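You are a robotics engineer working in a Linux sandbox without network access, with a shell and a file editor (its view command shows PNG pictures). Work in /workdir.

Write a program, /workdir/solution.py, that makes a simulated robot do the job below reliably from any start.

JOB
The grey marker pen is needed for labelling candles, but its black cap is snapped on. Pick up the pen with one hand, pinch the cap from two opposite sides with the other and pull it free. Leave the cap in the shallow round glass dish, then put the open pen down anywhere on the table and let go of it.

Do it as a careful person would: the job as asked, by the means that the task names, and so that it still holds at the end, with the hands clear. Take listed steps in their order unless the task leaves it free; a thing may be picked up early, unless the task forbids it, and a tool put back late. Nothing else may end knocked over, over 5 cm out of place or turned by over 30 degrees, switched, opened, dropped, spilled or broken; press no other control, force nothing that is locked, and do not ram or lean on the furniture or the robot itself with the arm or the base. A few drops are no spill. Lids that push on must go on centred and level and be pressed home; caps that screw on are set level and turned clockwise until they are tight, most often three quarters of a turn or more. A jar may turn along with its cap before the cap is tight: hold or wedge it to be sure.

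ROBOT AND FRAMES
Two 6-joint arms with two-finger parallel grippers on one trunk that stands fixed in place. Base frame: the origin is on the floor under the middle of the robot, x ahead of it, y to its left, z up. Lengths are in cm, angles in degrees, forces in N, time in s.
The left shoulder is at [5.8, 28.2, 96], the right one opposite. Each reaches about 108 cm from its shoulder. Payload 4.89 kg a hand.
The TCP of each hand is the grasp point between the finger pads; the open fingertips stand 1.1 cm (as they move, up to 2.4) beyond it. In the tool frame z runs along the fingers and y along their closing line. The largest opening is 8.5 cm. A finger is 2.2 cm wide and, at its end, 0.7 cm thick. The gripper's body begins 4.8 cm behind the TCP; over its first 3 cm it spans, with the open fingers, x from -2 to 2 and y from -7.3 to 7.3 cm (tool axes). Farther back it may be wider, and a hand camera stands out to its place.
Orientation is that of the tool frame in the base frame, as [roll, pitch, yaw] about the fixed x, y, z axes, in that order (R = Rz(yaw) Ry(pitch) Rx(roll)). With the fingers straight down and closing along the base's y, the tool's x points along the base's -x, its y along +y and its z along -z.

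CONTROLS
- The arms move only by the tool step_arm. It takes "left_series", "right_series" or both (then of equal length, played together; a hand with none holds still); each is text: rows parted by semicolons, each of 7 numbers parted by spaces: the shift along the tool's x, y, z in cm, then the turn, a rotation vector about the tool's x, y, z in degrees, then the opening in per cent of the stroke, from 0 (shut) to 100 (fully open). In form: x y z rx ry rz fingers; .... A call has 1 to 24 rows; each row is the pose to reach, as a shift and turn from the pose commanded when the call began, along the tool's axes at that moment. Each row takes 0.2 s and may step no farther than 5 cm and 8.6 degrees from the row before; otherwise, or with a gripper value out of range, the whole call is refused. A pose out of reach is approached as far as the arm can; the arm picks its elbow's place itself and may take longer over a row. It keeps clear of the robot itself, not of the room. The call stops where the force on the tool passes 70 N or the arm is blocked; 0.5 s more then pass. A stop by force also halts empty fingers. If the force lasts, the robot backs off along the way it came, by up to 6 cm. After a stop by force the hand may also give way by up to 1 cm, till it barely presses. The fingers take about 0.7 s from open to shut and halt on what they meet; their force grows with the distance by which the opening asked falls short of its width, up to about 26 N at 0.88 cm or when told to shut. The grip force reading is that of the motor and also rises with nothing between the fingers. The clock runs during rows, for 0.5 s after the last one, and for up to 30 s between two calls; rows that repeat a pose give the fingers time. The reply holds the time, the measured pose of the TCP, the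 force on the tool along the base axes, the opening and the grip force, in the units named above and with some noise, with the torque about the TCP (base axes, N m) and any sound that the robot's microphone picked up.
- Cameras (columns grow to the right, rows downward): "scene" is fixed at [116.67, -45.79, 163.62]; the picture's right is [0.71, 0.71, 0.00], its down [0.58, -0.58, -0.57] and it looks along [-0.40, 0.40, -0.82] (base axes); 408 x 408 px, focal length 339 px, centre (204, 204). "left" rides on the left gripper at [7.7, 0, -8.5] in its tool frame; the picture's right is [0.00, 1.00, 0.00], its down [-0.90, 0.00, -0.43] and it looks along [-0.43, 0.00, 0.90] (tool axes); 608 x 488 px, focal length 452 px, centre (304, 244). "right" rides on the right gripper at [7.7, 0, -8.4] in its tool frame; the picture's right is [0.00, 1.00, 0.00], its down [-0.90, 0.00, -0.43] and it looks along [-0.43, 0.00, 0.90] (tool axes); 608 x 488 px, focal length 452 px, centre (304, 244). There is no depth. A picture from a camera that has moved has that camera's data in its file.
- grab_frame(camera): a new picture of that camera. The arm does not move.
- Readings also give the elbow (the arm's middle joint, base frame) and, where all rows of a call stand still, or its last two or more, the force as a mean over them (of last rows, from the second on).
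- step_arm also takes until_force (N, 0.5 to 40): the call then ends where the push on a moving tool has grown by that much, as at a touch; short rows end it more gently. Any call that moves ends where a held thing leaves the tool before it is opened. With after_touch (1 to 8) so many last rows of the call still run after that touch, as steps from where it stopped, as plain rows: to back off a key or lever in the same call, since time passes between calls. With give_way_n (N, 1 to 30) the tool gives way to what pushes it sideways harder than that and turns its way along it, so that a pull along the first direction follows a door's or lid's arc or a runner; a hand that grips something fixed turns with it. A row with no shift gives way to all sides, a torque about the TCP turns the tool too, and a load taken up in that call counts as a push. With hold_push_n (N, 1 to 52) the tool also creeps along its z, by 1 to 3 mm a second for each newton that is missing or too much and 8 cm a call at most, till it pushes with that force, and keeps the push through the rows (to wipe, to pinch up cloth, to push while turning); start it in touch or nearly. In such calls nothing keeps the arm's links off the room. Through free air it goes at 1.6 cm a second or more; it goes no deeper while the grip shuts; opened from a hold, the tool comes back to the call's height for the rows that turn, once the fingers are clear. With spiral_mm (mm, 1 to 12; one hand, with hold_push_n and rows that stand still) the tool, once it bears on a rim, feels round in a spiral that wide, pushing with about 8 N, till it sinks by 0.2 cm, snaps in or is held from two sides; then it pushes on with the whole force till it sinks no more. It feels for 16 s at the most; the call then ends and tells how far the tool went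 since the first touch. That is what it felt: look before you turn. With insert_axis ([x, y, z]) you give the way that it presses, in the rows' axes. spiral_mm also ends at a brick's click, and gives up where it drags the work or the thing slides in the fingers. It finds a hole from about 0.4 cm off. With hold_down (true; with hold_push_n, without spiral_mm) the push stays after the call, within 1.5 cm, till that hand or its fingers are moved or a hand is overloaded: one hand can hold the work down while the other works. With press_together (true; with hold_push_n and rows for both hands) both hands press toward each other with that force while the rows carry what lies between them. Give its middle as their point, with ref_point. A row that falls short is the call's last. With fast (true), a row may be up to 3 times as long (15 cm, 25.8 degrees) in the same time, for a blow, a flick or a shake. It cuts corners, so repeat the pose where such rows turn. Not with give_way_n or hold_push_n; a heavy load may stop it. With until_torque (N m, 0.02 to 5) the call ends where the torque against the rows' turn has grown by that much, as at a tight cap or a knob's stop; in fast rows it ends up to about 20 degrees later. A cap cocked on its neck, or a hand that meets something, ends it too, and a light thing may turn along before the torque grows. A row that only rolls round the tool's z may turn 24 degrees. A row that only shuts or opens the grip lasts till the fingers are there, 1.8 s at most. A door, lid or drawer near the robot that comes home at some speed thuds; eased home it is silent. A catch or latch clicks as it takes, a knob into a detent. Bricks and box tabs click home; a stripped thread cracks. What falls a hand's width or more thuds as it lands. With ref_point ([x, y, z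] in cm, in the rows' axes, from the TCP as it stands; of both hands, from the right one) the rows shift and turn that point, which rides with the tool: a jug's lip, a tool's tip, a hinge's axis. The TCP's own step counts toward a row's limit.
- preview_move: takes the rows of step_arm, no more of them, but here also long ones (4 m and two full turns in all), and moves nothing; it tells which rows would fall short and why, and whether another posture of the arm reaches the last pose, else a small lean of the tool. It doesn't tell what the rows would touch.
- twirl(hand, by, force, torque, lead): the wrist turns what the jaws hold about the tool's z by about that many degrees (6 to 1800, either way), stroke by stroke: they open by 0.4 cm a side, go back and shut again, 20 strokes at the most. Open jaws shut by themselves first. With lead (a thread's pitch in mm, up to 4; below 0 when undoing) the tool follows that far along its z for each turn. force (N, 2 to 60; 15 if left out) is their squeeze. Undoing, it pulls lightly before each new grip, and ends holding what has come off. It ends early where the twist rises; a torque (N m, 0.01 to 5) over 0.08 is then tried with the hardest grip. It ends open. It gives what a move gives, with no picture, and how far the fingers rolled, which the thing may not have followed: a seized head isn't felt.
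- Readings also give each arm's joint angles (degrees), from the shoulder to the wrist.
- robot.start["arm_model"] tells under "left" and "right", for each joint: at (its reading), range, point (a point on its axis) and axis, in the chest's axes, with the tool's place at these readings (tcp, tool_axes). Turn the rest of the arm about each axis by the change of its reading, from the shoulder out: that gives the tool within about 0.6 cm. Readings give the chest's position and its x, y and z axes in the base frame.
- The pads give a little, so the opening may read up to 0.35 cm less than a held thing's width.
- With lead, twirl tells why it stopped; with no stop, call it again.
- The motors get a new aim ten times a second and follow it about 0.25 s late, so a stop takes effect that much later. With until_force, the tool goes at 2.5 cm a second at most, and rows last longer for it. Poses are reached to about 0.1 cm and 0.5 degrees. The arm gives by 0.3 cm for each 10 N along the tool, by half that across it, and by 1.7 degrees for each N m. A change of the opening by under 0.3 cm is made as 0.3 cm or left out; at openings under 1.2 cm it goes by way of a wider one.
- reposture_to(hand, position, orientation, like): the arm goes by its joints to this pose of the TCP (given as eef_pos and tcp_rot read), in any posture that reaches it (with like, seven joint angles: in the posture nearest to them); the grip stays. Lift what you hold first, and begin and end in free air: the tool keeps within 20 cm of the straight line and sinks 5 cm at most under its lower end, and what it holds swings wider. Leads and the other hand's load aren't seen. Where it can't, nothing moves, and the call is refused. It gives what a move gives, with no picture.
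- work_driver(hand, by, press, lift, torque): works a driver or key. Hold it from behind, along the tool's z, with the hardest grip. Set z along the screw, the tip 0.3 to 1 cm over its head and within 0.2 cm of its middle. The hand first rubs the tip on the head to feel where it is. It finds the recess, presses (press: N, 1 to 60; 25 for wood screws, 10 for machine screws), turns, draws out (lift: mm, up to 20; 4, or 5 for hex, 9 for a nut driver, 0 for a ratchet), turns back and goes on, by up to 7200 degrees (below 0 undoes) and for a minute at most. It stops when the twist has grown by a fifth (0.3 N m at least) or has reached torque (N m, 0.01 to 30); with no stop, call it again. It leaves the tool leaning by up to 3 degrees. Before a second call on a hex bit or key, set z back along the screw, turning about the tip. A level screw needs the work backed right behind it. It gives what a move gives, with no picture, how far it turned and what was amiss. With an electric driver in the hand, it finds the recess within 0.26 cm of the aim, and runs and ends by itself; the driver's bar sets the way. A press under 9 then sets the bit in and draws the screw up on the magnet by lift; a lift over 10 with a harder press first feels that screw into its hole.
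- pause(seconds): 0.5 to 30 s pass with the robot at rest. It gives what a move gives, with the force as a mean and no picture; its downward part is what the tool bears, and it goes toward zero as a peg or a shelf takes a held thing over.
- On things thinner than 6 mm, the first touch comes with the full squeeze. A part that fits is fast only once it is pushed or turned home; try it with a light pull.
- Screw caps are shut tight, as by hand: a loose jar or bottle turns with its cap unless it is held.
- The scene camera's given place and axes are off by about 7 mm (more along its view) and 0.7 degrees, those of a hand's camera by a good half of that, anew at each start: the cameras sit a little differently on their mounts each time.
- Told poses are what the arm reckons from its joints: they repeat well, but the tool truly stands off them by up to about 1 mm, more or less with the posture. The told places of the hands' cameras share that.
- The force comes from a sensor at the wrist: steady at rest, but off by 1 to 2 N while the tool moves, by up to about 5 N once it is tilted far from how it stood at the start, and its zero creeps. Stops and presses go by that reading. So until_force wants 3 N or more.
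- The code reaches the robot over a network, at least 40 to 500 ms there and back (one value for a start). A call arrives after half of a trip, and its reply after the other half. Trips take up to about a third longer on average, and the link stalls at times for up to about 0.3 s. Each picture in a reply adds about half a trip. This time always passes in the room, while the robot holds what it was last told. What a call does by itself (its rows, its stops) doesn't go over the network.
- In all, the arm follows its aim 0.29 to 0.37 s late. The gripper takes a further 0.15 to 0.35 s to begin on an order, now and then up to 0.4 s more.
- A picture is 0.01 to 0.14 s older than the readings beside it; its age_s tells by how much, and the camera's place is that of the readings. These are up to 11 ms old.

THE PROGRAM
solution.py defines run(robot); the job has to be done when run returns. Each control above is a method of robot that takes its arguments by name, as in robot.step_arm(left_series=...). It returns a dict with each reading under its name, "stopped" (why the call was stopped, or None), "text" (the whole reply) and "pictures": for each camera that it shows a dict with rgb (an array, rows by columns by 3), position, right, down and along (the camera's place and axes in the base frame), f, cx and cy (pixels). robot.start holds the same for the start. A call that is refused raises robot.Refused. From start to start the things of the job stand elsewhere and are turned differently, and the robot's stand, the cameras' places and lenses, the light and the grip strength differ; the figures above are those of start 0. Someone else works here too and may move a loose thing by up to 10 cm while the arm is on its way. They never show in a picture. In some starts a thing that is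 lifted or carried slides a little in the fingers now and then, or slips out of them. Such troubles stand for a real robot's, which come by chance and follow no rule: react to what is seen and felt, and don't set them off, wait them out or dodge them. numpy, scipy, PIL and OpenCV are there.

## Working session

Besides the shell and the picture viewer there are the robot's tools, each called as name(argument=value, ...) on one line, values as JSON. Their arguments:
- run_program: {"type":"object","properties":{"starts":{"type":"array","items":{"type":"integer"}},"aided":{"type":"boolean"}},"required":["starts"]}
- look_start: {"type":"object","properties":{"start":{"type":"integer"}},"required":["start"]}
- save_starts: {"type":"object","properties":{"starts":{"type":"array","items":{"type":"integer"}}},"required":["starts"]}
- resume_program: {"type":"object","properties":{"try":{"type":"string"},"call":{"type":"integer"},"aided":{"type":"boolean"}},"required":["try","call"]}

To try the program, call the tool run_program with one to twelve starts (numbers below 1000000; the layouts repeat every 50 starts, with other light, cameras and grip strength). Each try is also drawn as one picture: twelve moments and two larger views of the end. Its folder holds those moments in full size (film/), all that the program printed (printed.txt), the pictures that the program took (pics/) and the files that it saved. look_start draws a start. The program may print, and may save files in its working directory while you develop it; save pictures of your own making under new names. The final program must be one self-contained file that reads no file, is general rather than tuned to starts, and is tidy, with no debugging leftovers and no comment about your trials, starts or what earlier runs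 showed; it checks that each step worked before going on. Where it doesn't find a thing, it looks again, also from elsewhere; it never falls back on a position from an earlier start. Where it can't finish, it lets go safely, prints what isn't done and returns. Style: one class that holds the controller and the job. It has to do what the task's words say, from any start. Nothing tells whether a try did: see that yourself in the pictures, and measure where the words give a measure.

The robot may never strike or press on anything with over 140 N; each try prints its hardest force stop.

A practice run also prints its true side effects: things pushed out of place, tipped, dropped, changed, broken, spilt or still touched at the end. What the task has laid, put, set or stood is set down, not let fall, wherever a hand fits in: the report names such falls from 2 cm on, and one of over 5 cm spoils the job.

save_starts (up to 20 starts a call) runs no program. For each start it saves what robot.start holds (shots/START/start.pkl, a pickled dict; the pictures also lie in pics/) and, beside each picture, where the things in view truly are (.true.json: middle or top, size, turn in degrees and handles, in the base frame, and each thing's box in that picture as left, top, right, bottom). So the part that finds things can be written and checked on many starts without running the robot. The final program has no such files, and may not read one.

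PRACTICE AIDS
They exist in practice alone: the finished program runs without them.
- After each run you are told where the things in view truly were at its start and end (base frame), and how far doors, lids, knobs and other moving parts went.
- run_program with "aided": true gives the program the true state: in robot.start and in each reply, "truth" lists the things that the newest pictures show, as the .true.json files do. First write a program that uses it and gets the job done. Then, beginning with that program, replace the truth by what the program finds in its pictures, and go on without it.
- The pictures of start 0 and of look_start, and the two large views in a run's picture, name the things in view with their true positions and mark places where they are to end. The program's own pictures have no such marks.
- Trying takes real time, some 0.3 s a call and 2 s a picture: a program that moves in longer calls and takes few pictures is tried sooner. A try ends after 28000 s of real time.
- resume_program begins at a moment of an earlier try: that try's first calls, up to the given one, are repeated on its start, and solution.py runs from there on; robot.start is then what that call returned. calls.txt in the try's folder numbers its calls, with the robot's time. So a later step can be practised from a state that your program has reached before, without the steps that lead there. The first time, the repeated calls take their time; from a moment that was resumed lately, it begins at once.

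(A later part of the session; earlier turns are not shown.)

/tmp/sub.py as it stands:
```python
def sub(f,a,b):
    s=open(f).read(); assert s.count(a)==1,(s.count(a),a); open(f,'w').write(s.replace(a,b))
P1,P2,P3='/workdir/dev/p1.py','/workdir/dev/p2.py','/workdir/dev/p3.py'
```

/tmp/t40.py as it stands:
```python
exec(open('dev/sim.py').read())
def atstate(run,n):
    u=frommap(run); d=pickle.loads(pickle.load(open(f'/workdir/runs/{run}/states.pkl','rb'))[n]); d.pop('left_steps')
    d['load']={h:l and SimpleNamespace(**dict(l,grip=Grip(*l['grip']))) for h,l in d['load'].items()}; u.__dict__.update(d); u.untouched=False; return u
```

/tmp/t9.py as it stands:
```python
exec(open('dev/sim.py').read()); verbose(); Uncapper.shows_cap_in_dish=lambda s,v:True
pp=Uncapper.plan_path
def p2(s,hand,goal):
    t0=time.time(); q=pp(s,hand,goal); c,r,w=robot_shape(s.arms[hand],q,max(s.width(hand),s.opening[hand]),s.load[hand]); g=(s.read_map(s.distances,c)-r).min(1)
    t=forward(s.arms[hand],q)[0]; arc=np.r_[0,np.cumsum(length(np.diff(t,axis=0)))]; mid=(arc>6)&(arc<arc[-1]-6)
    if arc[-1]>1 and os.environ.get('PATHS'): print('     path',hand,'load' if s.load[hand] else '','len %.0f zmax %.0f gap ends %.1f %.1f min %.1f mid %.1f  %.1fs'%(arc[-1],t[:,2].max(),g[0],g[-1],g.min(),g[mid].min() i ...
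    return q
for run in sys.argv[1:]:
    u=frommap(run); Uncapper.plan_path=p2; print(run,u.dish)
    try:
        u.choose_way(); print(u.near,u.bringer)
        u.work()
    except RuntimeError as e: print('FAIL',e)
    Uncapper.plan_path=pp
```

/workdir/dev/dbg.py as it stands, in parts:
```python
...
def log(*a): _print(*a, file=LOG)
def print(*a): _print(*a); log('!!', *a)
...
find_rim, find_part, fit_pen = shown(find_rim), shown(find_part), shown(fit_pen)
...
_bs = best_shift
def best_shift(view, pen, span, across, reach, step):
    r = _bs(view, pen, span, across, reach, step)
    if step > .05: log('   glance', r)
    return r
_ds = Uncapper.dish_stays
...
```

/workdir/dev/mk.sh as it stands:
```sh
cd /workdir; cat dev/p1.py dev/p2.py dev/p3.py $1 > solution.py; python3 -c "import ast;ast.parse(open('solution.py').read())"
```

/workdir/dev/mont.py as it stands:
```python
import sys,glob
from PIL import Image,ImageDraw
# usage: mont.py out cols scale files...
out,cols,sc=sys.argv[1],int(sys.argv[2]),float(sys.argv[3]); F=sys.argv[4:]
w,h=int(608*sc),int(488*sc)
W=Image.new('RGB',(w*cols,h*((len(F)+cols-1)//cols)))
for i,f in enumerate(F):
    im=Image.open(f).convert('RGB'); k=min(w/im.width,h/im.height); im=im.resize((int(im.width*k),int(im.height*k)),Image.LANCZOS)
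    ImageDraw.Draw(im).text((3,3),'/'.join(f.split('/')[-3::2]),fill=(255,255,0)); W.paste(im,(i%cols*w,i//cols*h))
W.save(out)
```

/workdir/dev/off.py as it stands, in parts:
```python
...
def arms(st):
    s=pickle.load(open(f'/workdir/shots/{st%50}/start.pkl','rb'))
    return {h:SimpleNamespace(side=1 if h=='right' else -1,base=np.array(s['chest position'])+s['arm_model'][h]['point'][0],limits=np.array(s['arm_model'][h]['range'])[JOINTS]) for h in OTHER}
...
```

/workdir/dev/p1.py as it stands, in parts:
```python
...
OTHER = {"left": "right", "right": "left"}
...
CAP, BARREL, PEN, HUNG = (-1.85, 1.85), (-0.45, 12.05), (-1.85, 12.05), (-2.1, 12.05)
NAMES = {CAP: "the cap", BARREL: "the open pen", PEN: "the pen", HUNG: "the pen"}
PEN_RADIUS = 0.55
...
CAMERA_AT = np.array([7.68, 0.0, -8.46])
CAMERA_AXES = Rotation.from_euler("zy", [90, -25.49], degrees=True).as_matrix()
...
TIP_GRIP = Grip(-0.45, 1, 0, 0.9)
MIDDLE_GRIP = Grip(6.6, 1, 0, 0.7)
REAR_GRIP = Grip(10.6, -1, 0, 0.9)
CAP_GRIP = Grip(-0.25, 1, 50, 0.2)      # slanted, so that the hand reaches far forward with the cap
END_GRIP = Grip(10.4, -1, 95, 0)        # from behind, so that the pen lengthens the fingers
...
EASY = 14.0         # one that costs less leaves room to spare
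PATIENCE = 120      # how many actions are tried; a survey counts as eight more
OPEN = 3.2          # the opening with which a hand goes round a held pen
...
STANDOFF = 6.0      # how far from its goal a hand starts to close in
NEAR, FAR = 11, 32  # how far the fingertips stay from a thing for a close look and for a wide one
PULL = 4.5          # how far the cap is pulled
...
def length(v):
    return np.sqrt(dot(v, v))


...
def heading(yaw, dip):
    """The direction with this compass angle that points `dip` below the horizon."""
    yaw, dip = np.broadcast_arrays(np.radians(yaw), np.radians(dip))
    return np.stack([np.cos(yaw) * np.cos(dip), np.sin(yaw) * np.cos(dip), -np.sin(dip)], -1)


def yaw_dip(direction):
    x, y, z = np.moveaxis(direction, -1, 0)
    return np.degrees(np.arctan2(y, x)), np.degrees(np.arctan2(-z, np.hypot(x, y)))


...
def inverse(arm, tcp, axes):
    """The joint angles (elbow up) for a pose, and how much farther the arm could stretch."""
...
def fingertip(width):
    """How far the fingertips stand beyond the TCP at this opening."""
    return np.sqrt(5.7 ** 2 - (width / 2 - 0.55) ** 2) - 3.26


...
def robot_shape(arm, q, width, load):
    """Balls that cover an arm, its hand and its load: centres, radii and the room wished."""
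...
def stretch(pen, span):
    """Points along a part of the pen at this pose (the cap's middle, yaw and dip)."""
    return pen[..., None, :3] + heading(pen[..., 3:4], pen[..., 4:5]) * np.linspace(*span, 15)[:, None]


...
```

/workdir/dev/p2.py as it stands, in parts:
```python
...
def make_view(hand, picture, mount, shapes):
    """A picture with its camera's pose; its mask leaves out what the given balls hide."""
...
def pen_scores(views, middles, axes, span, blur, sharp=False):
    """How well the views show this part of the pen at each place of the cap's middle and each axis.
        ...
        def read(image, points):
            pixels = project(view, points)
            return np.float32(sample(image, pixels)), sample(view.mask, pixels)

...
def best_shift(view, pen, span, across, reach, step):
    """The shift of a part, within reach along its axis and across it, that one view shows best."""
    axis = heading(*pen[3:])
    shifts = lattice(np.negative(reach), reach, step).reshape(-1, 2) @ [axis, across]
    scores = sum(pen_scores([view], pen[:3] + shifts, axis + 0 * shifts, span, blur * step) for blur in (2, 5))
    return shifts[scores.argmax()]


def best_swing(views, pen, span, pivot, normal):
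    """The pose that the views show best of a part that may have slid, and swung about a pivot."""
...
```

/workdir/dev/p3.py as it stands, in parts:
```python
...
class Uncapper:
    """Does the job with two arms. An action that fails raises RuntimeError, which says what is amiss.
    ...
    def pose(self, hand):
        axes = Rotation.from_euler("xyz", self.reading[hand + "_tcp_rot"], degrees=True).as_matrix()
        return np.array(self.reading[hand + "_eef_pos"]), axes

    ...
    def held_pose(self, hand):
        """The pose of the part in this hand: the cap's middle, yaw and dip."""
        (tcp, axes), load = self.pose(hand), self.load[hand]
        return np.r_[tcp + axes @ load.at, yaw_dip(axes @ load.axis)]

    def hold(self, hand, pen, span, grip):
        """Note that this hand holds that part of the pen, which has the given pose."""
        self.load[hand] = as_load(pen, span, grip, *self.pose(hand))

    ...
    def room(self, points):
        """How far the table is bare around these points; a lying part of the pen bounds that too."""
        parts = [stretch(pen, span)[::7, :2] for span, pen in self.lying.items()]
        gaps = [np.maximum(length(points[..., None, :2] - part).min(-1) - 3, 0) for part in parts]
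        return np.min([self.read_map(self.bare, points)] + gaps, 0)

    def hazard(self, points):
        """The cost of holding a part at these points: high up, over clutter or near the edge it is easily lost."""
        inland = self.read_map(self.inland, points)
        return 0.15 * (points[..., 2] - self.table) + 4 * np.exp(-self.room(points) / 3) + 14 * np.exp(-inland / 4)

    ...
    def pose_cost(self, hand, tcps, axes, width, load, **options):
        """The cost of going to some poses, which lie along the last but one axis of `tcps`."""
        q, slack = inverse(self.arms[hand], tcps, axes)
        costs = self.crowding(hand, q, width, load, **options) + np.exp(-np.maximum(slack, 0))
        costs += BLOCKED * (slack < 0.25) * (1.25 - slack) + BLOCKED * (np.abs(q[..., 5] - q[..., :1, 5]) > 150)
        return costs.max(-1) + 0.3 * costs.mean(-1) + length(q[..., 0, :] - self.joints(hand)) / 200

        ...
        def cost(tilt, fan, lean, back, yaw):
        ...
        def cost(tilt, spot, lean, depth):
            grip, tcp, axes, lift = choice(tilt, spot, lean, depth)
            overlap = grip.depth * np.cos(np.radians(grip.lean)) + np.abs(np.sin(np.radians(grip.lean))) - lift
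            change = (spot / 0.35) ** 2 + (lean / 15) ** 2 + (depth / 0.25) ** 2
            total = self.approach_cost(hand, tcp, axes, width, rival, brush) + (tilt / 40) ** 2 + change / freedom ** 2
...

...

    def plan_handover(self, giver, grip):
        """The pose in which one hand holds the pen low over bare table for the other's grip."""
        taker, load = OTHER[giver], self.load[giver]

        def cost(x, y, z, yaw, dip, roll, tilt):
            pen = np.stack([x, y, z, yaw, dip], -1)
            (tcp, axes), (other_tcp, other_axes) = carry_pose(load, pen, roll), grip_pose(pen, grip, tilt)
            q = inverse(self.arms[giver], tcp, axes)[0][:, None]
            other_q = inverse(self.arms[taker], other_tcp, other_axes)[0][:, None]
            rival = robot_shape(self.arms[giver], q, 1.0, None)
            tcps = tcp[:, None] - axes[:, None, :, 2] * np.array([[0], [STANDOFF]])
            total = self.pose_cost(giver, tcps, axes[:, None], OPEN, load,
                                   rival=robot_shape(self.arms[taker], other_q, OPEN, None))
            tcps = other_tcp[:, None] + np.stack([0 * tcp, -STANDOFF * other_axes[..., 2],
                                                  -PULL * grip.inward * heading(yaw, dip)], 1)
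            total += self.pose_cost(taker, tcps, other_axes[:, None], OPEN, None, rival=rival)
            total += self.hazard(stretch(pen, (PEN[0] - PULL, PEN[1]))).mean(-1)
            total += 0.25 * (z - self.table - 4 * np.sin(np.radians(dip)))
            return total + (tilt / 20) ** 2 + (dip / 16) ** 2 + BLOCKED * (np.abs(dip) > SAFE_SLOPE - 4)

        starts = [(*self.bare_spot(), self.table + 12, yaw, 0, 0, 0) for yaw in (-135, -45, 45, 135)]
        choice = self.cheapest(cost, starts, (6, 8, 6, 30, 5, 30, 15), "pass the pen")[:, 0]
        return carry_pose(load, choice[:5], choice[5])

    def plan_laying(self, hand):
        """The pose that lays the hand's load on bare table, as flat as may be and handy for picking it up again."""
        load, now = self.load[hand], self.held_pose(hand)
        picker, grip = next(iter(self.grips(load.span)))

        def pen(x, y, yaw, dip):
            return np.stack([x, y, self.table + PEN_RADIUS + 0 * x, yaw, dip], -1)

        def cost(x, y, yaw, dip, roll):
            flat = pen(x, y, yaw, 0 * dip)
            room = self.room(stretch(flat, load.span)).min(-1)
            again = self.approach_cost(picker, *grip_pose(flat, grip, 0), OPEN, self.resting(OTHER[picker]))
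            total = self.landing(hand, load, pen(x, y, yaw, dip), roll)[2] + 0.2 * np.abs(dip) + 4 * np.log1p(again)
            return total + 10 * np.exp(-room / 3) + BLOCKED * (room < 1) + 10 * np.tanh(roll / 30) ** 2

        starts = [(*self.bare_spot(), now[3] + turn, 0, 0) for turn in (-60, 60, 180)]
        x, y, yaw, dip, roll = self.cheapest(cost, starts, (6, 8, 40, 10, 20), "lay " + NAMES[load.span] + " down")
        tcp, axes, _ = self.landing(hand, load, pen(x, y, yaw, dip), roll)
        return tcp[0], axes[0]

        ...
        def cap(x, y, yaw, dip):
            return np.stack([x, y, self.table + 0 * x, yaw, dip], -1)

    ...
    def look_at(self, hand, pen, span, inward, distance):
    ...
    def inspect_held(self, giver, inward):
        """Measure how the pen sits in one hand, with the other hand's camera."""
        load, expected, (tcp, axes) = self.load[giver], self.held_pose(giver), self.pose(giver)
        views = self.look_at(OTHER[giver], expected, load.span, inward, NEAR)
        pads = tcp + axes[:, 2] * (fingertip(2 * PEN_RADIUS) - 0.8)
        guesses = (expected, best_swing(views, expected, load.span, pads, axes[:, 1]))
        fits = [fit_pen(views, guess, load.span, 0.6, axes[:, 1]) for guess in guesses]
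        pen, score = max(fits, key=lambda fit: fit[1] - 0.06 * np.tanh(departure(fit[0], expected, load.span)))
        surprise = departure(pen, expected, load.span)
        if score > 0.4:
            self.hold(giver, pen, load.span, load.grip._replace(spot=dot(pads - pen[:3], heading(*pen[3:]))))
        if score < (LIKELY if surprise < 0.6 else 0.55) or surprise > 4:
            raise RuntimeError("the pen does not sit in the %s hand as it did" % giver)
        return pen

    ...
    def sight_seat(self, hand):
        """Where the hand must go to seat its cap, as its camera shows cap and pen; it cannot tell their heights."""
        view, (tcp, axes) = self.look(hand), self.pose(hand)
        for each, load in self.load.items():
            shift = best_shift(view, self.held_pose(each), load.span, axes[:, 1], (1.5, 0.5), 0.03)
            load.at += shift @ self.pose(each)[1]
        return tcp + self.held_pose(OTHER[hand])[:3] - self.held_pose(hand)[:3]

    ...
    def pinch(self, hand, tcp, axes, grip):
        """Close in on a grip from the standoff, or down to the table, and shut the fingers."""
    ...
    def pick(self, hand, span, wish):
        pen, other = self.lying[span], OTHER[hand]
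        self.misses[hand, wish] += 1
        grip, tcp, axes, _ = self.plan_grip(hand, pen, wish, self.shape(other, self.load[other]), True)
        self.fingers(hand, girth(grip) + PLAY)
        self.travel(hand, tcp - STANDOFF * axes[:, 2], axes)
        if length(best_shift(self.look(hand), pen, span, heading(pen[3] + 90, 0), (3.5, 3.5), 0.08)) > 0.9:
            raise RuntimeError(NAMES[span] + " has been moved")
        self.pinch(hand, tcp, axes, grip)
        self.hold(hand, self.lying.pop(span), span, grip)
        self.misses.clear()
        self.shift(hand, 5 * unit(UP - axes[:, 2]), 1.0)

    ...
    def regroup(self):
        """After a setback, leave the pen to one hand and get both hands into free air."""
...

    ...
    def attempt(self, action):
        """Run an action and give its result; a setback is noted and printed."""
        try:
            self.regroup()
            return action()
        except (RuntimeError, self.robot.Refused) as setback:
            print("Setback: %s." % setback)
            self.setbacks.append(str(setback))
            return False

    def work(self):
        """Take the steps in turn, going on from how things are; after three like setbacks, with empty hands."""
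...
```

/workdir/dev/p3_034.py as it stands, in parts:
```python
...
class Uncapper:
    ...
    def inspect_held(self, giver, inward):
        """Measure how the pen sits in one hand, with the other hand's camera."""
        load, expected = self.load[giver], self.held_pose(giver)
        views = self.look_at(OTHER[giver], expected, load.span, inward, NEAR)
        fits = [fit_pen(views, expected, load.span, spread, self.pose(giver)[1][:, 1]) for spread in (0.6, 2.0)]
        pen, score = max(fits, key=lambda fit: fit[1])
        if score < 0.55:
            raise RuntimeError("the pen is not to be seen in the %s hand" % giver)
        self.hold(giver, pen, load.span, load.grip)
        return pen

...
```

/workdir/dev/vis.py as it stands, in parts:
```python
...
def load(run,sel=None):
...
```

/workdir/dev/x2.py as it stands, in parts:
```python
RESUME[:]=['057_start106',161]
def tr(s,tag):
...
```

View /tmp/m.png

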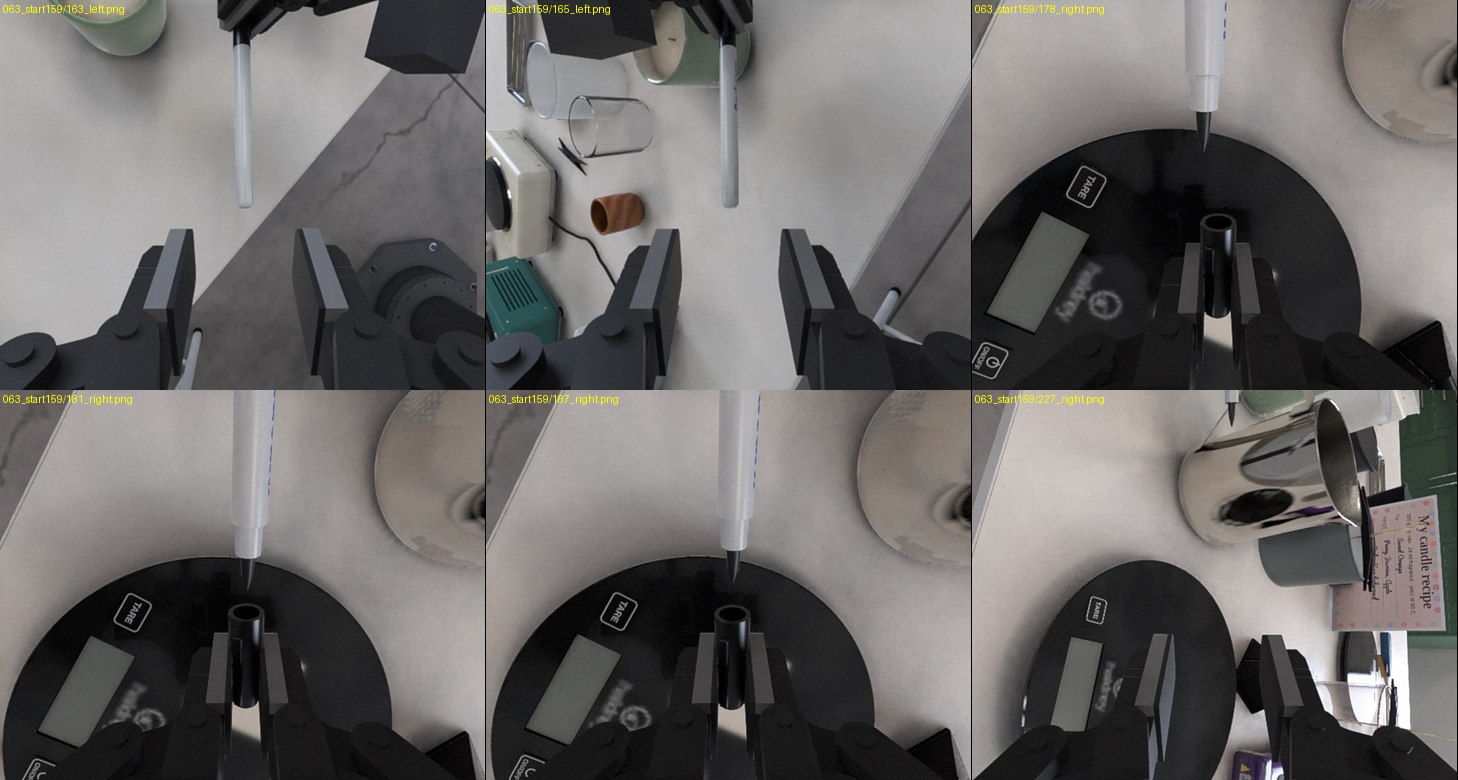

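```bash
cd /workdir; cat dev/sim.py | head -40; cat /tmp/pic.py; python3 -c "
import json;j=json.load(open('runs/063_start159/pics/181_right.json'));print(j)"
```

```text
exec(open('/workdir/dev/off.py').read()); exec(open('/workdir/dev/p3.py').read())
class Fake:
    """kinematic stand-in: plays rows exactly"""
    class Refused(Exception): pass
    def __init__(s,st):
        s.start=pickle.load(open(f'/workdir/shots/{st%50}/start.pkl','rb')); s.r=dict(s.start); s.A=arms(st); s.log=[]
    def step_arm(s,**k):
        h='left' if 'left_series' in k else 'right'; rows=np.array([[float(x) for x in r.split()] for r in k[h+'_series'].split(';')])
        assert len(rows)<=24,len(rows)
        p=np.array(s.r[h+'_eef_pos']); R=Rotation.from_euler('xyz',s.r[h+'_tcp_rot'],degrees=True).as_matrix()
        P=p+rows[:,:3]@R.T; Rs=R@Rotation.from_rotvec(rows[:,3:6],degrees=True).as_matrix()
        assert length(np.diff(np.r_[[p],P],axis=0)).max()<5
        Q=np.r_[[R],Rs]; assert np.degrees(Rotation.from_matrix(Q[1:]@Q[:-1].transpose(0,2,1)).magnitude()).max()<8.6
        q,sl=inverse(s.A[h],P,Rs); s.log+=[(h,x) for x in q]
        s.r=dict(s.r); s.r[h+'_eef_pos']=P[-1]; s.r[h+'_tcp_rot']=Rotation.from_matrix(Rs[-1]).as_euler('xyz',degrees=True)
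        s.r[h+'_joint angles']=np.insert(q[-1],2,0); s.r[h+'_gripper_width']=max(1.0,rows[-1,6]*.085); s.r['text']=''; s.r['stopped']='touch' if k.get('until_force') in (3,4) else None
        return s.r
def offline(run):
    st=int(run.split('start')[1]); m,P=pickle.load(open(f'/workdir/dev/c_{run}.pkl','rb')); T=truth(st)
    u=Uncapper(Fake(st)); u.points=P; u.table=76.; u.dish=T['glass dish']+[0,0,.55]; u.lying[PEN]=np.r_[T['marker pen']+[0,5.8,0],-90,0]; u.draw_map(u.lying[PEN]); u.T=T
    u.swing('left',REST); u.swing('right',REST)
    return u
def verbose():
    global fit_pen,find_rim,find_part,project,best_shift,best_swing; best_swing=lambda v,p,*a:p; best_shift=lambda *a:np.zeros(3); Uncapper.dish_stays=lambda s,v:True
    ch=Uncapper.cheapest
    def cheapest(cost,starts,spread,what,rounds=22,count=240):
        most=BLOCKED; t=time.time(); c=max([climb(lambda t: -cost(*t.T), s, spread, rounds, count) for s in starts], key=lambda p: p[1])[0][:, None]; v=cost(*c)[0]
        if len(c)<12 or v>12: print('  ',what,c[:,0] if len(c)<12 else '','cost %.2f'%v,'%.1fs'%(time.time()-t),flush=True)
        if v>=most: raise RuntimeError(what)
        return c
    Uncapper.cheapest=staticmethod(cheapest)
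    Uncapper.look=lambda s,h,l=None:None; Uncapper.shows_nib=lambda s,h,c:h==c
    Uncapper.novelty=lambda s,p,sp:np.zeros(len(p)); fit_pen=lambda v,p,*a:(p,1); project=lambda v,p:p
    find_rim=lambda v,lo,hi,z,d:(np.r_[(np.array(lo)+hi)/2,z],1)
    Uncapper.sight_seat=lambda s,h:s.pose(h)[0]+s.held_pose(OTHER[h])[:3]-s.held_pose(h)[:3]; Uncapper.thread=lambda s,h,a:(s.straight(h,s.sight_seat(h)),True)[1]
    find_part=lambda v,lo,hi,z,sp,b:(np.r_[(np.array(lo)+hi)/2,z,0,0],1)
def frommap(run,n=1):
    st=int(run.split('start')[1]); T=truth(st); u=Uncapper(Fake(st)); p=pickle.load(open(f'/workdir/runs/{run}/map{n}.pkl','rb'))[0]; u.points=p.astype(float)
    u.table=76.; u.dish=T['glass dish']+[0,0,.55]; u.lying[PEN]=np.r_[T['marker pen']+[0,5.8,0],-90,0]; u.T=T; u.draw_map(u.lying[PEN])
    u.swing('left',REST); u.swing('right',REST); return u
# usage: pic.py RUN out cols scale call...
import sys,glob,subprocess
run=sys.argv[1]
grabs=[int(l.split()[0]) for l in open(f'/workdir/runs/{run}/calls.txt') if 'grab' in l]
P=[p for p in sorted(glob.glob(f'/workdir/runs/{run}/pics/*.png'),key=lambda p:int(p.split('/')[-1].split('_')[0])) if '/000_' not in p]
subprocess.run(['python3','/workdir/dev/mont.py',*sys.argv[2:5]]+[P[grabs.index(int(n))] for n in sys.argv[5:]])
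{'position': [87.04, -23.44, 93.04], 'right': [0.8659, 0.4785, 0.1464], 'down': [0.4541, -0.8743, 0.1714], 'along': [0.21, -0.082, -0.9743], 'f': 452.2, 'cx': 304.0, 'cy': 244.0, 'age_s': 0.026}
```

```bash
cd /workdir; cat > /tmp/t57.py <<'E'
exec(open('/tmp/t40.py').read())
import glob,json,re
def viewat(run,n,u,hand):
    grabs=[int(l.split()[0]) for l in open(f'/workdir/runs/{run}/calls.txt') if 'grab' in l]
    P=[p for p in sorted(glob.glob(f'/workdir/runs/{run}/pics/*.png'),key=lambda p:int(p.split('/')[-1].split('_')[0])) if '/000_' not in p]
    f=P[grabs.index(n)][:-4]; j=json.load(open(f+'.json')); j['rgb']=cv2.imread(f+'.png')[...,::-1].copy()
    at=np.array(j['position']); ax=np.column_stack([j['right'],j['down'],j['along']]); tool=ax@CAMERA_AXES.T; tcp=at-tool@CAMERA_AT
    q=inverse(u.arms[hand],tcp,tool)[0]
    return make_view(hand,j,u.mounts[hand],[robot_shape(u.arms[hand],q,1.0,None)]),tcp,tool
for run in ['063_start159','063_start152','063_start154','063_start158','057_start100','057_start101']:
    L=open(f'runs/{run}/log.txt').read(); n=int(re.findall(r'\[(\d+) t=\d+\] thread',L)[0]); u=atstate(run,n); hand=u.helper
    pen=np.array(re.findall(r'fit_pen \[(.*?)\]',L[:L.index('] thread')])[-1].split(),float)
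    if run.endswith('159'): pen=np.r_[89.3,-23.7,82.4,121.5,-15.5]
    for k in (1,3):
        v,tcp,tool=viewat(run,n+k,u,hand); cap=np.r_[tcp+tool@u.load[hand].at,yaw_dip(tool@u.load[hand].axis)]
        for p,span in ((pen,BARREL),(cap,CAP)):
            ax=heading(*p[3:]); al=np.arange(-1.5,1.51,.25); ac=np.arange(-.5,.5,.03)
            sh=al[:,None,None]*ax+ac[:,None]*tool[:,1]; sh=sh.reshape(-1,3)
            s=sum(pen_scores([v],p[:3]+sh,ax+0*sh,span,b*.03) for b in (2,5)).reshape(len(al),-1).max(1)/2
            print(run[4:],k,NAMES[span][4:7],np.int32(s*100))
E
python3 /tmp/t57.py
```

```text
start159 1 ope [21 20 20 14 17 22 12 20 12  7  6  5  6]
start159 1 cap [ 6 16 26 15 32 33 35 30 28 27 28 24 22]
start159 3 ope [32 29 22 16 25 20 20 16 16 18 17 13 11]
start159 3 cap [ 9 17 26 15 32 36 30 32 30 28 28 34 37]
start152 1 ope [11 11 19 28 28 51 29 26 14 14 11  9  9]
start152 1 cap [19 21 30 19 25 58 52 35 32 26 21 20 12]
start152 3 ope [37 19 30 35 37 59 36 39 28 20 17 14 13]
start152 3 cap [20 20 31 18 25 58 52 35 29 24 19 22 21]
start154 1 ope [12 12 18 29 31 49 44 31 25 22 20 15 14]
start154 1 cap [21 21 22 28 12 48 62 29 27 24 21 14 13]
start154 3 ope [32 29 41 40 42 58 52 40 35 36 27 24 17]
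start154 3 cap [21 21 23 28 12 48 62 29 25 19 21 14 20]
start158 1 ope [13 13 18 21 28 34 49 30 26 18 21 15 15]
start158 1 cap [18 16 24 27 15 56 48 28 30 23 21 14 14]
start158 3 ope [28 39 33 38 40 48 56 38 43 29 28 22 20]
start158 3 cap [19 17 24 27 14 56 48 29 29 21 20 19 20]
start100 1 ope [16 13 13 19 31 32 52 42 29 22 22 20 16]
start100 1 cap [15 19 17 32 11 35 62 39 28 29 23 21 14]
start100 3 ope [55 27 30 42 44 45 57 50 40 32 35 26 25]
start100 3 cap [13 19 18 32 10 35 62 39 26 27 23 24 21]
start101 1 ope [0 0 0 0 0 0 0 0 0 0 0 0 0]
start101 1 cap [20 22 17 27 19 24 46 33 33 31 30 24 25]
start101 3 ope [0 0 0 0 0 0 0 0 0 0 0 0 0]
start101 3 cap [21 22 17 27 18 26 47 32 29 32 33 35 32]
```

```bash
cd /workdir; cat > /tmp/t58.py <<'E'
exec(open('/tmp/t40.py').read())
import glob
D=[]
for f in sorted(glob.glob('runs/0[456]*/states.pkl')):
    seen=set()
    for n,b in pickle.load(open(f,'rb')).items():
        d=pickle.loads(b)
        for h,l in d['load'].items():
            if l and tuple(l['at'].round(2)) not in seen:
                seen.add(tuple(l['at'].round(2))); pts=l['at']+np.linspace(*l['span'],15)[:,None]*l['axis']
                D.append((round(length(pts-[0,0,fingertip(1.1)-.8]).min(),2),f.split('/')[1],n,h,l['span'],round(l['grip'][0],1),round(l['grip'][2])))
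D.sort(reverse=True); print(len(D)); print(*D[:14],sep='\n')
E
python3 /tmp/t58.py; grep -A3 "hang_cap" runs/0[56]*/log.txt | grep "plan pass" | cut -c1-150
```

```text
797
(np.float64(14.49), '063_start159', 189, 'left', (-0.45, 12.05), np.float64(24.4), 95)
(np.float64(10.5), '063_start159', 172, 'left', (-0.45, 12.05), 10.4, 95)
(np.float64(7.37), '063_start159', 165, 'left', (-0.45, 12.05), 10.4, 95)
(np.float64(3.57), '063_start159', 157, 'left', (-0.45, 12.05), 10.4, 95)
(np.float64(2.45), '042_start2', 190, 'left', (-2.1, 12.05), np.float64(6.0), 2)
(np.float64(2.25), '049_start6', 158, 'right', (-0.45, 12.05), np.float64(14.3), 95)
(np.float64(1.69), '044_start1', 194, 'right', (-0.45, 12.05), np.float64(11.2), 95)
(np.float64(1.69), '044_start1', 185, 'right', (-0.45, 12.05), np.float64(11.2), 95)
(np.float64(1.62), '047_start4', 388, 'right', (-0.45, 12.05), np.float64(6.5), 3)
(np.float64(1.56), '047_start4', 200, 'right', (-0.45, 12.05), np.float64(6.3), -36)
(np.float64(1.55), '044_start1', 184, 'right', (-0.45, 12.05), np.float64(11.2), 95)
(np.float64(1.3), '047_start4', 193, 'right', (-0.45, 12.05), np.float64(5.4), -36)
(np.float64(1.2), '047_start4', 168, 'right', (-0.45, 12.05), np.float64(6.8), -36)
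(np.float64(1.17), '047_start4', 161, 'right', (-0.45, 12.05), np.float64(6.8), -36)
runs/051_start0/log.txt-  plan pass the pen [  88.24   20.28   81.35 -125.58  -17.    146.23    4.99] cost 8.3
runs/051_start0/log.txt-  plan pass the pen [  90.21   27.52   82.32 -124.43  -17.   -207.85    4.3 ] cost 8.4
runs/051_start2/log.txt-  plan pass the pen [  82.75   14.85   83.17  137.45  -15.15 -194.78  -17.91] cost 10.6
runs/051_start2/log.txt-  plan pass the pen [ 82.11   1.59  86.6  129.24 -10.45 165.85  -3.89] cost 10.6
runs/051_start4/log.txt-  plan pass the pen [  93.06   26.79   82.48 -111.67  -17.   -163.45    5.19] cost 7.9
runs/051_start4/log.txt-  plan pass the pen [  91.51   20.98   81.63 -116.67  -17.    -34.08    7.22] cost 8.2
runs/051_start8/log.txt-  plan pass the pen [ 91.59   8.16  81.14 237.5  -17.   149.37  11.7 ] cost 9.0
runs/051_start8/log.txt-  plan pass the pen [ 92.51  15.09  81.22 245.39 -17.   198.42   8.17] cost 7.6
runs/051_start9/log.txt-  plan pass the pen [ 90.95 -23.47  82.57 124.88 -15.7  222.24  -8.25] cost 11.7
runs/053_start53/log.txt-  plan pass the pen [  87.32   16.71   83.48 -116.33  -17.   -246.8     5.22] cost 9.3
runs/053_start53/log.txt-  plan pass the pen [  89.4    21.96   83.4  -123.18  -17.     88.86    5.58] cost 8.1
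runs/053_start53/log.txt-  plan pass the pen [  89.36   21.91   83.32 -123.14  -17.     20.29    5.59] cost 8.0
runs/053_start53/log.txt-  plan pass the pen [ 89.33  21.52  81.14 232.52 -16.99 136.16   5.24] cost 7.7
runs/053_start53/log.txt-  plan pass the pen [  89.32   21.82   82.03 -125.56  -17.   -220.85    4.22] cost 7.4
runs/057_start101/log.txt-  plan pass the pen [ 90.68 -23.41  82.6  123.67 -15.64 221.38  -6.92] cost 11.7
runs/063_start159/log.txt-  plan pass the pen [ 89.51 -23.84  82.46 121.52 -15.51 216.86  -4.25] cost 11.4
```

```bash
cd /workdir; cp dev/p3.py dev/p3_063.py; cp dev/p2.py dev/p2_063.py; python3 - <<'E'
exec(open('/tmp/sub.py').read())
# regroup only after a setback
sub(P3,'''        """Run an action and give its result; a setback is noted and printed."""
        try:
            self.regroup()
            return action()
        except (RuntimeError, self.robot.Refused) as setback:
            print("Setback: %s." % setback)
            self.setbacks.append(str(setback))
            return False
''','''        """Run an action and give its result; a setback is noted and printed."""
        try:
            return action()
        except (RuntimeError, self.robot.Refused) as setback:
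            print("Setback: %s." % setback)
            self.setbacks.append(str(setback))
        with contextlib.suppress(RuntimeError, self.robot.Refused):
            self.regroup()
        return False
''')
# the pull of either hand
sub(P3,'''        """The pose in which one hand holds the pen low over bare table for the other's grip."""
        taker, load = OTHER[giver], self.load[giver]
''','''        """The pose in which one hand holds the pen for the other's grip, with room to pull the cap.

        It is low over bare table: there the dark cap shows well, and it cannot fall far.
        """
        taker, load = OTHER[giver], self.load[giver]
''')
sub(P3,'''            rival = robot_shape(self.arms[giver], q, 1.0, None)
            tcps = tcp[:, None] - axes[:, None, :, 2] * np.array([[0], [STANDOFF]])
            total = self.pose_cost(giver, tcps, axes[:, None], OPEN, load,
                                   rival=robot_shape(self.arms[taker], other_q, OPEN, None))
            tcps = other_tcp[:, None] + np.stack([0 * tcp, -STANDOFF * other_axes[..., 2],
                                                  -PULL * grip.inward * heading(yaw, dip)], 1)
            total += self.pose_cost(taker, tcps, other_axes[:, None], OPEN, None, rival=rival)
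            total += self.hazard(stretch(pen, (PEN[0] - PULL, PEN[1]))).mean(-1)
            total += 0.25 * (z - self.table - 4 * np.sin(np.radians(dip)))
''','''            pull = PULL * heading(yaw, dip)
            tcps = tcp[:, None] - np.stack([0 * pull, STANDOFF * axes[..., 2], pull * (grip.inward < 0)], 1)
            total = self.pose_cost(giver, tcps, axes[:, None], OPEN, load,
                                   rival=robot_shape(self.arms[taker], other_q, OPEN, None))
            tcps = other_tcp[:, None] - np.stack([0 * pull, STANDOFF * other_axes[..., 2], pull * (grip.inward > 0)], 1)
            total += self.pose_cost(taker, tcps, other_axes[:, None], OPEN, None,
                                    rival=robot_shape(self.arms[giver], q, 1.0, None))
            total += self.hazard(stretch(pen, (PEN[0] - PULL, PEN[1]))).mean(-1)
            total += 8 * np.exp(-self.room(stretch(pen, (-PULL, 3))) / 1.5).mean(-1)
            total += 0.25 * (z - self.table - 4 * np.sin(np.radians(dip)))
''')
# a held part stays between the fingers
sub(P3,'''    def hold(self, hand, pen, span, grip):''','''    def pads(self, hand):
        """The point at which this hand's pads pinch."""
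        tcp, axes = self.pose(hand)
        return tcp + axes[:, 2] * (fingertip(2 * PEN_RADIUS) - 0.8)

    def between_pads(self, hand, pen):
        """Whether the part in this hand could have this pose and still be held."""
        return length(stretch(pen, self.load[hand].span) - self.pads(hand)).min() < 2

    def hold(self, hand, pen, span, grip):''')
sub(P3,'''        load, expected, (tcp, axes) = self.load[giver], self.held_pose(giver), self.pose(giver)
        views = self.look_at(OTHER[giver], expected, load.span, inward, NEAR)
        pads = tcp + axes[:, 2] * (fingertip(2 * PEN_RADIUS) - 0.8)
        guesses = (expected, best_swing(views, expected, load.span, pads, axes[:, 1]))
        fits = [fit_pen(views, guess, load.span, 0.6, axes[:, 1]) for guess in guesses]
''','''        load, expected = self.load[giver], self.held_pose(giver)
        pads, across = self.pads(giver), self.pose(giver)[1][:, 1]
        views = self.look_at(OTHER[giver], expected, load.span, inward, NEAR)
        guesses = (expected, best_swing(views, expected, load.span, pads, across))
        fits = [fit_pen(views, guess, load.span, 0.6, across) for guess in guesses]
        fits = [(pen, score * self.between_pads(giver, pen)) for pen, score in fits]
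''')
sub(P3,'''            shift = best_shift(view, self.held_pose(each), load.span, axes[:, 1], (1.5, 0.5), 0.03)
            load.at += shift @ self.pose(each)[1]
''','''            pen = self.held_pose(each)
            shift, score = best_shift(view, pen, load.span, axes[:, 1], (1.5, 0.5), 0.03, doubt=0.07)
            if score > 0.4 and self.between_pads(each, pen + np.r_[shift, 0, 0]):
                load.at += shift @ self.pose(each)[1]
''')
sub(P3,'''heading(pen[3] + 90, 0), (3.5, 3.5), 0.08)) > 0.9:''','''heading(pen[3] + 90, 0), (3.5, 3.5), 0.08)[0]) > 0.9:''')
sub(P2,'''def best_shift(view, pen, span, across, reach, step):
    """The shift of a part, within reach along its axis and across it, that one view shows best."""''','''def best_shift(view, pen, span, across, reach, step, doubt=0.0):
    """The shift of a part, within reach along its axis and across it, that one view shows best, and its score.

    Each cm of a shift counts against it by `doubt`.
    """''')
sub(P2,'''    scores = sum(pen_scores([view], pen[:3] + shifts, axis + 0 * shifts, span, blur * step) for blur in (2, 5))
    return shifts[scores.argmax()]''','''    scores = sum(pen_scores([view], pen[:3] + shifts, axis + 0 * shifts, span, blur * step) for blur in (2, 5)) / 2
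    best = (scores - doubt * length(shifts)).argmax()
    return shifts[best], scores[best]''')
D='/workdir/dev/dbg.py'
sub(D,'''def best_shift(view, pen, span, across, reach, step):
    r = _bs(view, pen, span, across, reach, step)
    if step > .05: log('   glance', r)
''','''def best_shift(view, pen, span, across, reach, step, **k):
    r = _bs(view, pen, span, across, reach, step, **k)
    log('   glance' if step > .05 else '      shift', r[0], '%.2f' % r[1])
''')
sub('/workdir/dev/sim.py','best_shift=lambda *a:np.zeros(3)','best_shift=lambda *a,**k:(np.zeros(3),1)')
E
cat > /tmp/t59.py <<'E'
exec(open('/tmp/t40.py').read())
import re,textwrap
old=open('/workdir/dev/p3_063.py').read(); a=old.index('    def plan_handover'); b=old.index('    def plan_laying'); exec(textwrap.dedent(old[a:b]))
ch=Uncapper.cheapest
def cheapest(cost,starts,spread,what,rounds=22,count=240):
    c=ch(cost,starts,spread,what,rounds,count); print('     ',c[:,0].round(0),'%.1f'%cost(*c)[0],'room %.1f'%U.room(c[:3,0][None])[0],end=''); return c
Uncapper.cheapest=staticmethod(cheapest)
for run in ['063_start159','057_start101','057_start106','063_start152','063_start157','063_start154','062_start163','062_start165']:
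    L=open(f'runs/{run}/log.txt').read()
    cases=[(int(n),h,{'-0.45':TIP_GRIP,'10.4':END_GRIP,'6.6':MIDDLE_GRIP,'-0.25':CAP_GRIP,'10.6':REAR_GRIP}[g]) for n,h,g in re.findall(r'\[(\d+) t=\d+\] join (\w+) (\S+)',L)][:3]
    for n,h in re.findall(r'\[(\d+) t=\d+\] thread (\w+)',L)[:1]: cases.append((int(n),OTHER[h],TIP_GRIP))
    print(run)
    for n,h,g in cases:
        U=u=atstate(run,n); print('  ',h[0],g.spot,end=''); plan_handover(u,h,g); u.plan_handover(h,g); print()
E
time python3 /tmp/t59.py
```

```text
063_start159
   l -0.45      [ 88.   8.  79.  36. -14. -62.  19.] 11.8 room 7.0      [ 88.   9.  79.  36. -15. -62.  19.] 12.1 room 6.9
   r 10.4      [  93.    0.   86. -230.  -17.  -26.    1.] 11.7 room 4.1      [ 91.   0.  87. 130. -16. -23.  -0.] 12.3 room 5.0
   l -0.45      [ 90. -24.  83. 117. -16. 137.  -4.] 11.6 room 0.0      [ 90.   1.  86. 126. -12. 134. -15.] 12.2 room 5.7
057_start101
   l -0.45      [ 89.  10.  79.  27. -14. -62.  20.] 11.7 room 7.3      [ 89.  10.  79.  28. -15. -62.  20.] 11.9 room 7.4
   r 10.4      [  94.   16.   86. -220.  -17.  -54.    0.] 11.7 room 7.5      [  91.   -1.   88. -230.  -16.  -21.    0.] 13.0 room 4.4
   l 6.6      [ 93.  -2.  86. 130. -17. -29. -16.] 15.1 room 3.0      [ 91.  -2.  86. 130. -17. -25. -13.] 15.7 room 4.6
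   l -0.45      [  91.  -23.   83. -237.  -15. -160.   -7.] 11.9 room 0.0      [ 90.   1.  86. 125. -13. 133. -14.] 12.6 room 5.8
057_start106
   l -0.45      [ 88.   9.  79.  28. -14. -61.  20.] 11.5 room 8.2      [ 89.  10.  79.  28. -14. -61.  20.] 11.7 room 8.5
   r 10.4      [  92.   -0.   86. -230.  -17.  -25.   -0.] 11.7 room 4.0      [ 93.  15.  86. 140. -17. -53.  -0.] 11.7 room 8.6
   l 6.6      [  92.   -3.   86. -231.  -17.  -13.  -15.] 14.8 room 4.8      [  91.   -2.   86. -230.  -17.  -18.  -14.] 15.2 room 5.1
   l -0.45      [  91.  -24.   82. -237.  -16. -143.   -7.] 11.1 room 0.0      [ 90.   2.  85. 126. -13. 139. -15.] 12.1 room 6.1
063_start152
   l -0.45      [ 80.  15.  79.  34.  -8. -61.  19.] 9.8 room 9.8      [ 80.  15.  79.  34.  -8. -61.  19.] 9.9 room 9.8
   r 10.4      [ 87.  18.  87. 144. -17. -36.   1.] 10.8 room 10.1      [  86.   19.   87. -216.  -17.  -37.    0.] 10.8 room 10.9
   l 6.6      [  84.   -0.   86. -229.  -17.   -5.   -5.] 14.2 room 2.9      [ 82.   1.  86. 131. -17.  -3.  -3.] 15.0 room 4.4
   l -0.45      [  82.    2.   86.  128.  -12. -213.   -4.] 10.8 room 3.8      [ 82.  15.  84. 138. -14. 154. -19.] 11.2 room 9.1
063_start157
   l -0.45      [ 85.  11.  79.  30. -10. -61.  19.] 10.2 room 6.8      [ 85.  12.  79.  30. -11. -61.  19.] 10.5 room 7.1
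   r 10.4      [ 88.   1.  86. 131. -17. -18.   1.] 12.0 room 2.2      [ 90.  17.  87. 142. -17. -43.   0.] 11.3 room 8.6
   l 6.6      [ 89.  -1.  86. 132. -17. -27. -11.] 14.7 room 2.1      [ 85.  -1.  86. 129. -17.  -7.  -5.] 15.5 room 5.2
   l -0.45      [ 86.   2.  86. 128. -11. 153. -10.] 11.3 room 3.7      [ 85.   1.  86. 127. -12. 150.  -7.] 11.9 room 5.0
063_start154
   r -0.45      [ 90.  26.  79. -76.  -9.  61. -12.] 9.1 room 10.1      [ 90.  26.  79. -76.  -9.  61. -12.] 9.2 room 10.2
   l 10.4      [  96.   23.   86. -137.  -17.   32.   -6.] 10.2 room 9.7      [  96.   24.   86. -137.  -17.   32.   -5.] 10.1 room 10.0
   r 6.6      [ 95.  25.  86. 228. -17.  10.   9.] 13.1 room 12.4      [  95.   25.   85. -133.  -17.   25.    9.] 13.1 room 12.4
   r -0.45      [  93.   25.   81. -124.  -17. -138.   11.] 8.7 room 12.8      [  91.   20.   81. -118.  -17. -152.    6.] 8.8 room 10.1
062_start163
   l -0.25      [ 81.  16.  79.  61.  -2. -31.   1.] 7.0 room 9.5      [ 81.  16.  79.  61.  -2. -33.   1.] 7.0 room 9.7
062_start165
   l -0.25      [ 93.  17.  79.  46.  -1. -28.  -0.] 7.7 room 8.7      [ 92.  17.  79.  47.  -1. -28.  -0.] 7.7 room 9.0
real	1m55.328s
user	1m53.048s
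sys	0m2.388s
```

```bash
cd /workdir; sh dev/mk.sh; python3 /tmp/t9.py 063_start159 2>&1 | tail -5; sed -i 's/^PATIENCE = 120/PATIENCE = 45 /' dev/p1.py; sh dev/mk.sh dev/dbg.py; sed -i 's/^PATIENCE = 45 /PATIENCE = 120/' dev/p1.py
```

```text
   pass the pen [ 91.62  -1.08  85.98 129.61 -17.   -14.57 -14.54] cost 14.62 2.0s
   look closely [-41.62  24.49  17.31  10.8   -8.47] cost 10.58 0.7s
   take hold [-16.06  -0.     0.08   0.  ] cost 1.10 0.2s
   lay the open pen down [85.91 -6.8  93.87  0.   -0.34] cost 4.68 1.3s
   look closely [-31.17  24.52  32.97  11.82  -1.42] cost 3.80 0.7s
```

run_program(starts=[159,151,156,150,155,166], aided=true)

```text
start 159: the program ran to its end; ended at 486 s after 199 calls; force stops 0; side effects: none; picture: runs/064_start159/film.png
truly, at the start (base frame, cm): marker pen middle [102.0, 2.2, 85.0], turned 0.0 degrees; glass dish middle [119.0, -0.2, 76.7], turned -135.0 degrees; round scale tare key middle [86.4, -27.7, 77.8], slid to -0.0 (shut 0.0, open 0.1); round scale power key middle [86.2, -36.2, 77.8], slid to -0.0 (shut 0.0, open 0.1); tall steel jug middle [95.7, -13.6, 82.1], turned -29.0 degrees
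truly, at the end (base frame, cm): marker pen middle [85.5, -0.3, 76.5], turned 1.0 degrees; glass dish middle [119.0, -0.2, 76.7], turned -135.0 degrees; bar spoon middle [97.1, -48.9, 88.8], turned -116.0 degrees; shallow plastic cup middle [86.8, -57.1, 77.1], turned -90.0 degrees; round scale power key middle [86.2, -36.2, 77.8], slid to -0.0 (shut 0.0, open 0.1)
truly, parts that move: round scale tare key slides from 0 (shut) to 1 (open) mm: -0 at the start, -0 to -0 on the way, -0 at the end; round scale power key slides from 0 (shut) to 1 (open) mm: -0 at the start, -0 to -0 on the way, -0 at the end
end calls 199 t 485 cpu 96

start 151: the program ran to its end; ended at 365 s after 196 calls; force stops 0; side effects: none; picture: runs/064_start151/film.png
truly, at the start (base frame, cm): marker pen middle [102.0, 2.2, 85.0], turned 0.0 degrees; glass dish middle [117.8, -1.2, 76.7], turned 0.0 degrees; round scale tare key middle [86.4, -27.7, 77.8], slid to -0.0 (shut 0.0, open 0.1); round scale power key middle [86.2, -36.2, 77.8], slid to -0.0 (shut 0.0, open 0.1); tall steel jug middle [95.7, -13.6, 82.1], turned -29.0 degrees; round scale middle [92.7, -32.1, 76.9], turned -92.0 degrees; marker cap middle [101.9, 8.0, 85.0], turned 0.0 degrees
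truly, at the end (base frame, cm): marker pen middle [85.5, -1.3, 76.5], turned -4.0 degrees; glass dish middle [117.8, -1.2, 76.7], turned 0.0 degrees; shallow plastic cup middle [86.8, -57.1, 77.1], turned -90.0 degrees; round scale power key middle [86.2, -36.2, 77.8], slid to -0.0 (shut 0.0, open 0.1)
truly, parts that move: round scale tare key slides from 0 (shut) to 1 (open) mm: -0 at the start, -0 to -0 on the way, -0 at the end; round scale power key slides from 0 (shut) to 1 (open) mm: -0 at the start, -0 to -0 on the way, -0 at the end
end calls 196 t 365 cpu 98

start 156: the program ran to its end; ended at 423 s after 195 calls; force stops 0; side effects: none; picture: runs/064_start156/film.png
truly, at the start (base frame, cm): marker pen middle [102.0, 2.2, 85.0], turned 0.0 degrees; glass dish middle [120.5, -2.2, 76.7], turned 165.0 degrees; round scale tare key middle [86.4, -27.7, 77.8], slid to -0.0 (shut 0.0, open 0.1)
truly, at the end (base frame, cm): marker pen middle [92.2, 22.1, 76.5], turned -31.0 degrees; glass dish middle [120.5, -2.2, 76.7], turned 165.0 degrees; bar spoon middle [97.1, -48.9, 88.8], turned -116.0 degrees; shallow plastic cup middle [86.8, -57.1, 77.1], turned -90.0 degrees; round scale power key middle [86.2, -36.2, 77.8], slid to -0.0 (shut 0.0, open 0.1)
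truly, parts that move: round scale tare key slides from 0 (shut) to 1 (open) mm: -0 at the start, -0 to -0 on the way, -0 at the end; round scale power key slides from 0 (shut) to 1 (open) mm: -0 at the start, -0 to -0 on the way, -0 at the end; thermometer trigger slides from 0 (shut) to 5 (open) mm: -0 at the start, -0 to -0 on the way, -0 at the end
end calls 195 t 423 cpu 93

start 150: the program ran to its end; ended at 379 s after 197 calls; force stops 0; side effects: none; picture: runs/064_start150/film.png
truly, at the start (base frame, cm): marker pen middle [97.0, 7.2, 85.0], turned 0.0 degrees; glass dish middle [117.0, -17.2, 76.7], turned -83.0 degrees; round scale tare key middle [81.4, -22.7, 77.8], slid to -0.0 (shut 0.0, open 0.1); round scale power key middle [81.2, -31.2, 77.8], slid to -0.0 (shut 0.0, open 0.1)
truly, at the end (base frame, cm): marker pen middle [88.0, 25.3, 76.5], turned -34.0 degrees; glass dish middle [117.0, -17.2, 76.7], turned -83.0 degrees; bar spoon middle [92.1, -43.9, 88.8], turned -116.0 degrees; shallow plastic cup middle [81.8, -52.1, 77.1], turned -90.0 degrees; small steel jug middle [91.1, -49.2, 81.1], turned 67.0 degrees; round scale power key middle [81.2, -31.2, 77.8], slid to -0.0 (shut 0.0, open 0.1)
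truly, parts that move: round scale tare key slides from 0 (shut) to 1 (open) mm: -0 at the start, -0 to -0 on the way, -0 at the end; round scale power key slides from 0 (shut) to 1 (open) mm: -0 at the start, -0 to -0 on the way, -0 at the end; thermometer trigger slides from 0 (shut) to 5 (open) mm: -0 at the start, -0 to -0 on the way, -0 at the end
end calls 197 t 378 cpu 96

start 155: the program ran to its end; ended at 469 s after 217 calls; force stops 0; side effects: none; picture: runs/064_start155/film.png
truly, at the start (base frame, cm): marker pen middle [102.0, -2.8, 85.0], turned 0.0 degrees; glass dish middle [115.0, -29.9, 76.7], turned -90.0 degrees; round scale tare key middle [86.4, -32.7, 77.8], slid to -0.0 (shut 0.0, open 0.1); round scale power key middle [86.2, -41.2, 77.8], slid to -0.0 (shut 0.0, open 0.1); round scale middle [92.7, -37.1, 76.9], turned -92.0 degrees; bar spoon middle [97.1, -53.9, 88.8], turned -116.0 degrees; tall steel jug middle [95.7, -18.6, 82.1], turned -29.0 degrees; shallow plastic cup middle [86.8, -62.1, 77.1], turned -90.0 degrees; small steel jug middle [96.1, -59.2, 81.1], turned 67.0 degrees
truly, at the end (base frame, cm): marker pen middle [90.2, 17.4, 76.5], turned -180.0 degrees; glass dish middle [114.4, -29.4, 76.7], turned -91.0 degrees; bar spoon middle [97.1, -53.9, 88.8], turned -116.0 degrees; round scale power key middle [86.2, -41.2, 77.8], slid to -0.0 (shut 0.0, open 0.1)
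truly, parts that move: round scale tare key slides from 0 (shut) to 1 (open) mm: -0 at the start, -0 to -0 on the way, -0 at the end; round scale power key slides from 0 (shut) to 1 (open) mm: -0 at the start, -0 to -0 on the way, -0 at the end; thermometer trigger slides from 0 (shut) to 5 (open) mm: -0 at the start, -0 to -0 on the way, -0 at the end
Setback: the pen has slipped from the left hand.
Setback: the open pen has slipped from the left hand.
Setback: the open pen has slipped from the left hand.
end calls 217 t 468 cpu 120

start 166: the program ran to its end; ended at 332 s after 154 calls; force stops 0; side effects: none; picture: runs/064_start166/film.png
truly, at the start (base frame, cm): marker pen middle [97.0, -2.8, 85.0], turned 0.0 degrees; glass dish middle [110.0, -29.9, 76.7], turned -90.0 degrees; round scale tare key middle [81.4, -32.7, 77.8], slid to -0.0 (shut 0.0, open 0.1); round scale power key middle [81.2, -41.2, 77.8], slid to -0.0 (shut 0.0, open 0.1); round scale middle [87.7, -37.1, 76.9], turned -92.0 degrees; tall steel jug middle [90.7, -18.6, 82.1], turned -29.0 degrees; bar spoon middle [92.1, -53.9, 88.8], turned -116.0 degrees
truly, at the end (base frame, cm): marker pen middle [84.5, 19.1, 76.5], turned -1.0 degrees; glass dish middle [109.7, -29.3, 76.7], turned -91.0 degrees; bar spoon middle [92.1, -53.9, 88.8], turned -116.0 degrees; round scale power key middle [81.2, -41.2, 77.8], slid to -0.0 (shut 0.0, open 0.1); shallow plastic cup middle [81.8, -62.1, 77.1], turned -90.0 degrees; round scale tare key middle [81.4, -32.7, 77.8], slid to -0.0 (shut 0.0, open 0.1); small steel jug middle [91.1, -59.2, 81.1], turned 67.0 degrees
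truly, parts that move: round scale tare key slides from 0 (shut) to 1 (open) mm: -0 at the start, -0 to -0 on the way, -0 at the end; round scale power key slides from 0 (shut) to 1 (open) mm: -0 at the start, -0 to -0 on the way, -0 at the end; thermometer trigger slides from 0 (shut) to 5 (open) mm: -0 at the start, -0 to -0 on the way, -0 at the end
end calls 154 t 332 cpu 81
```

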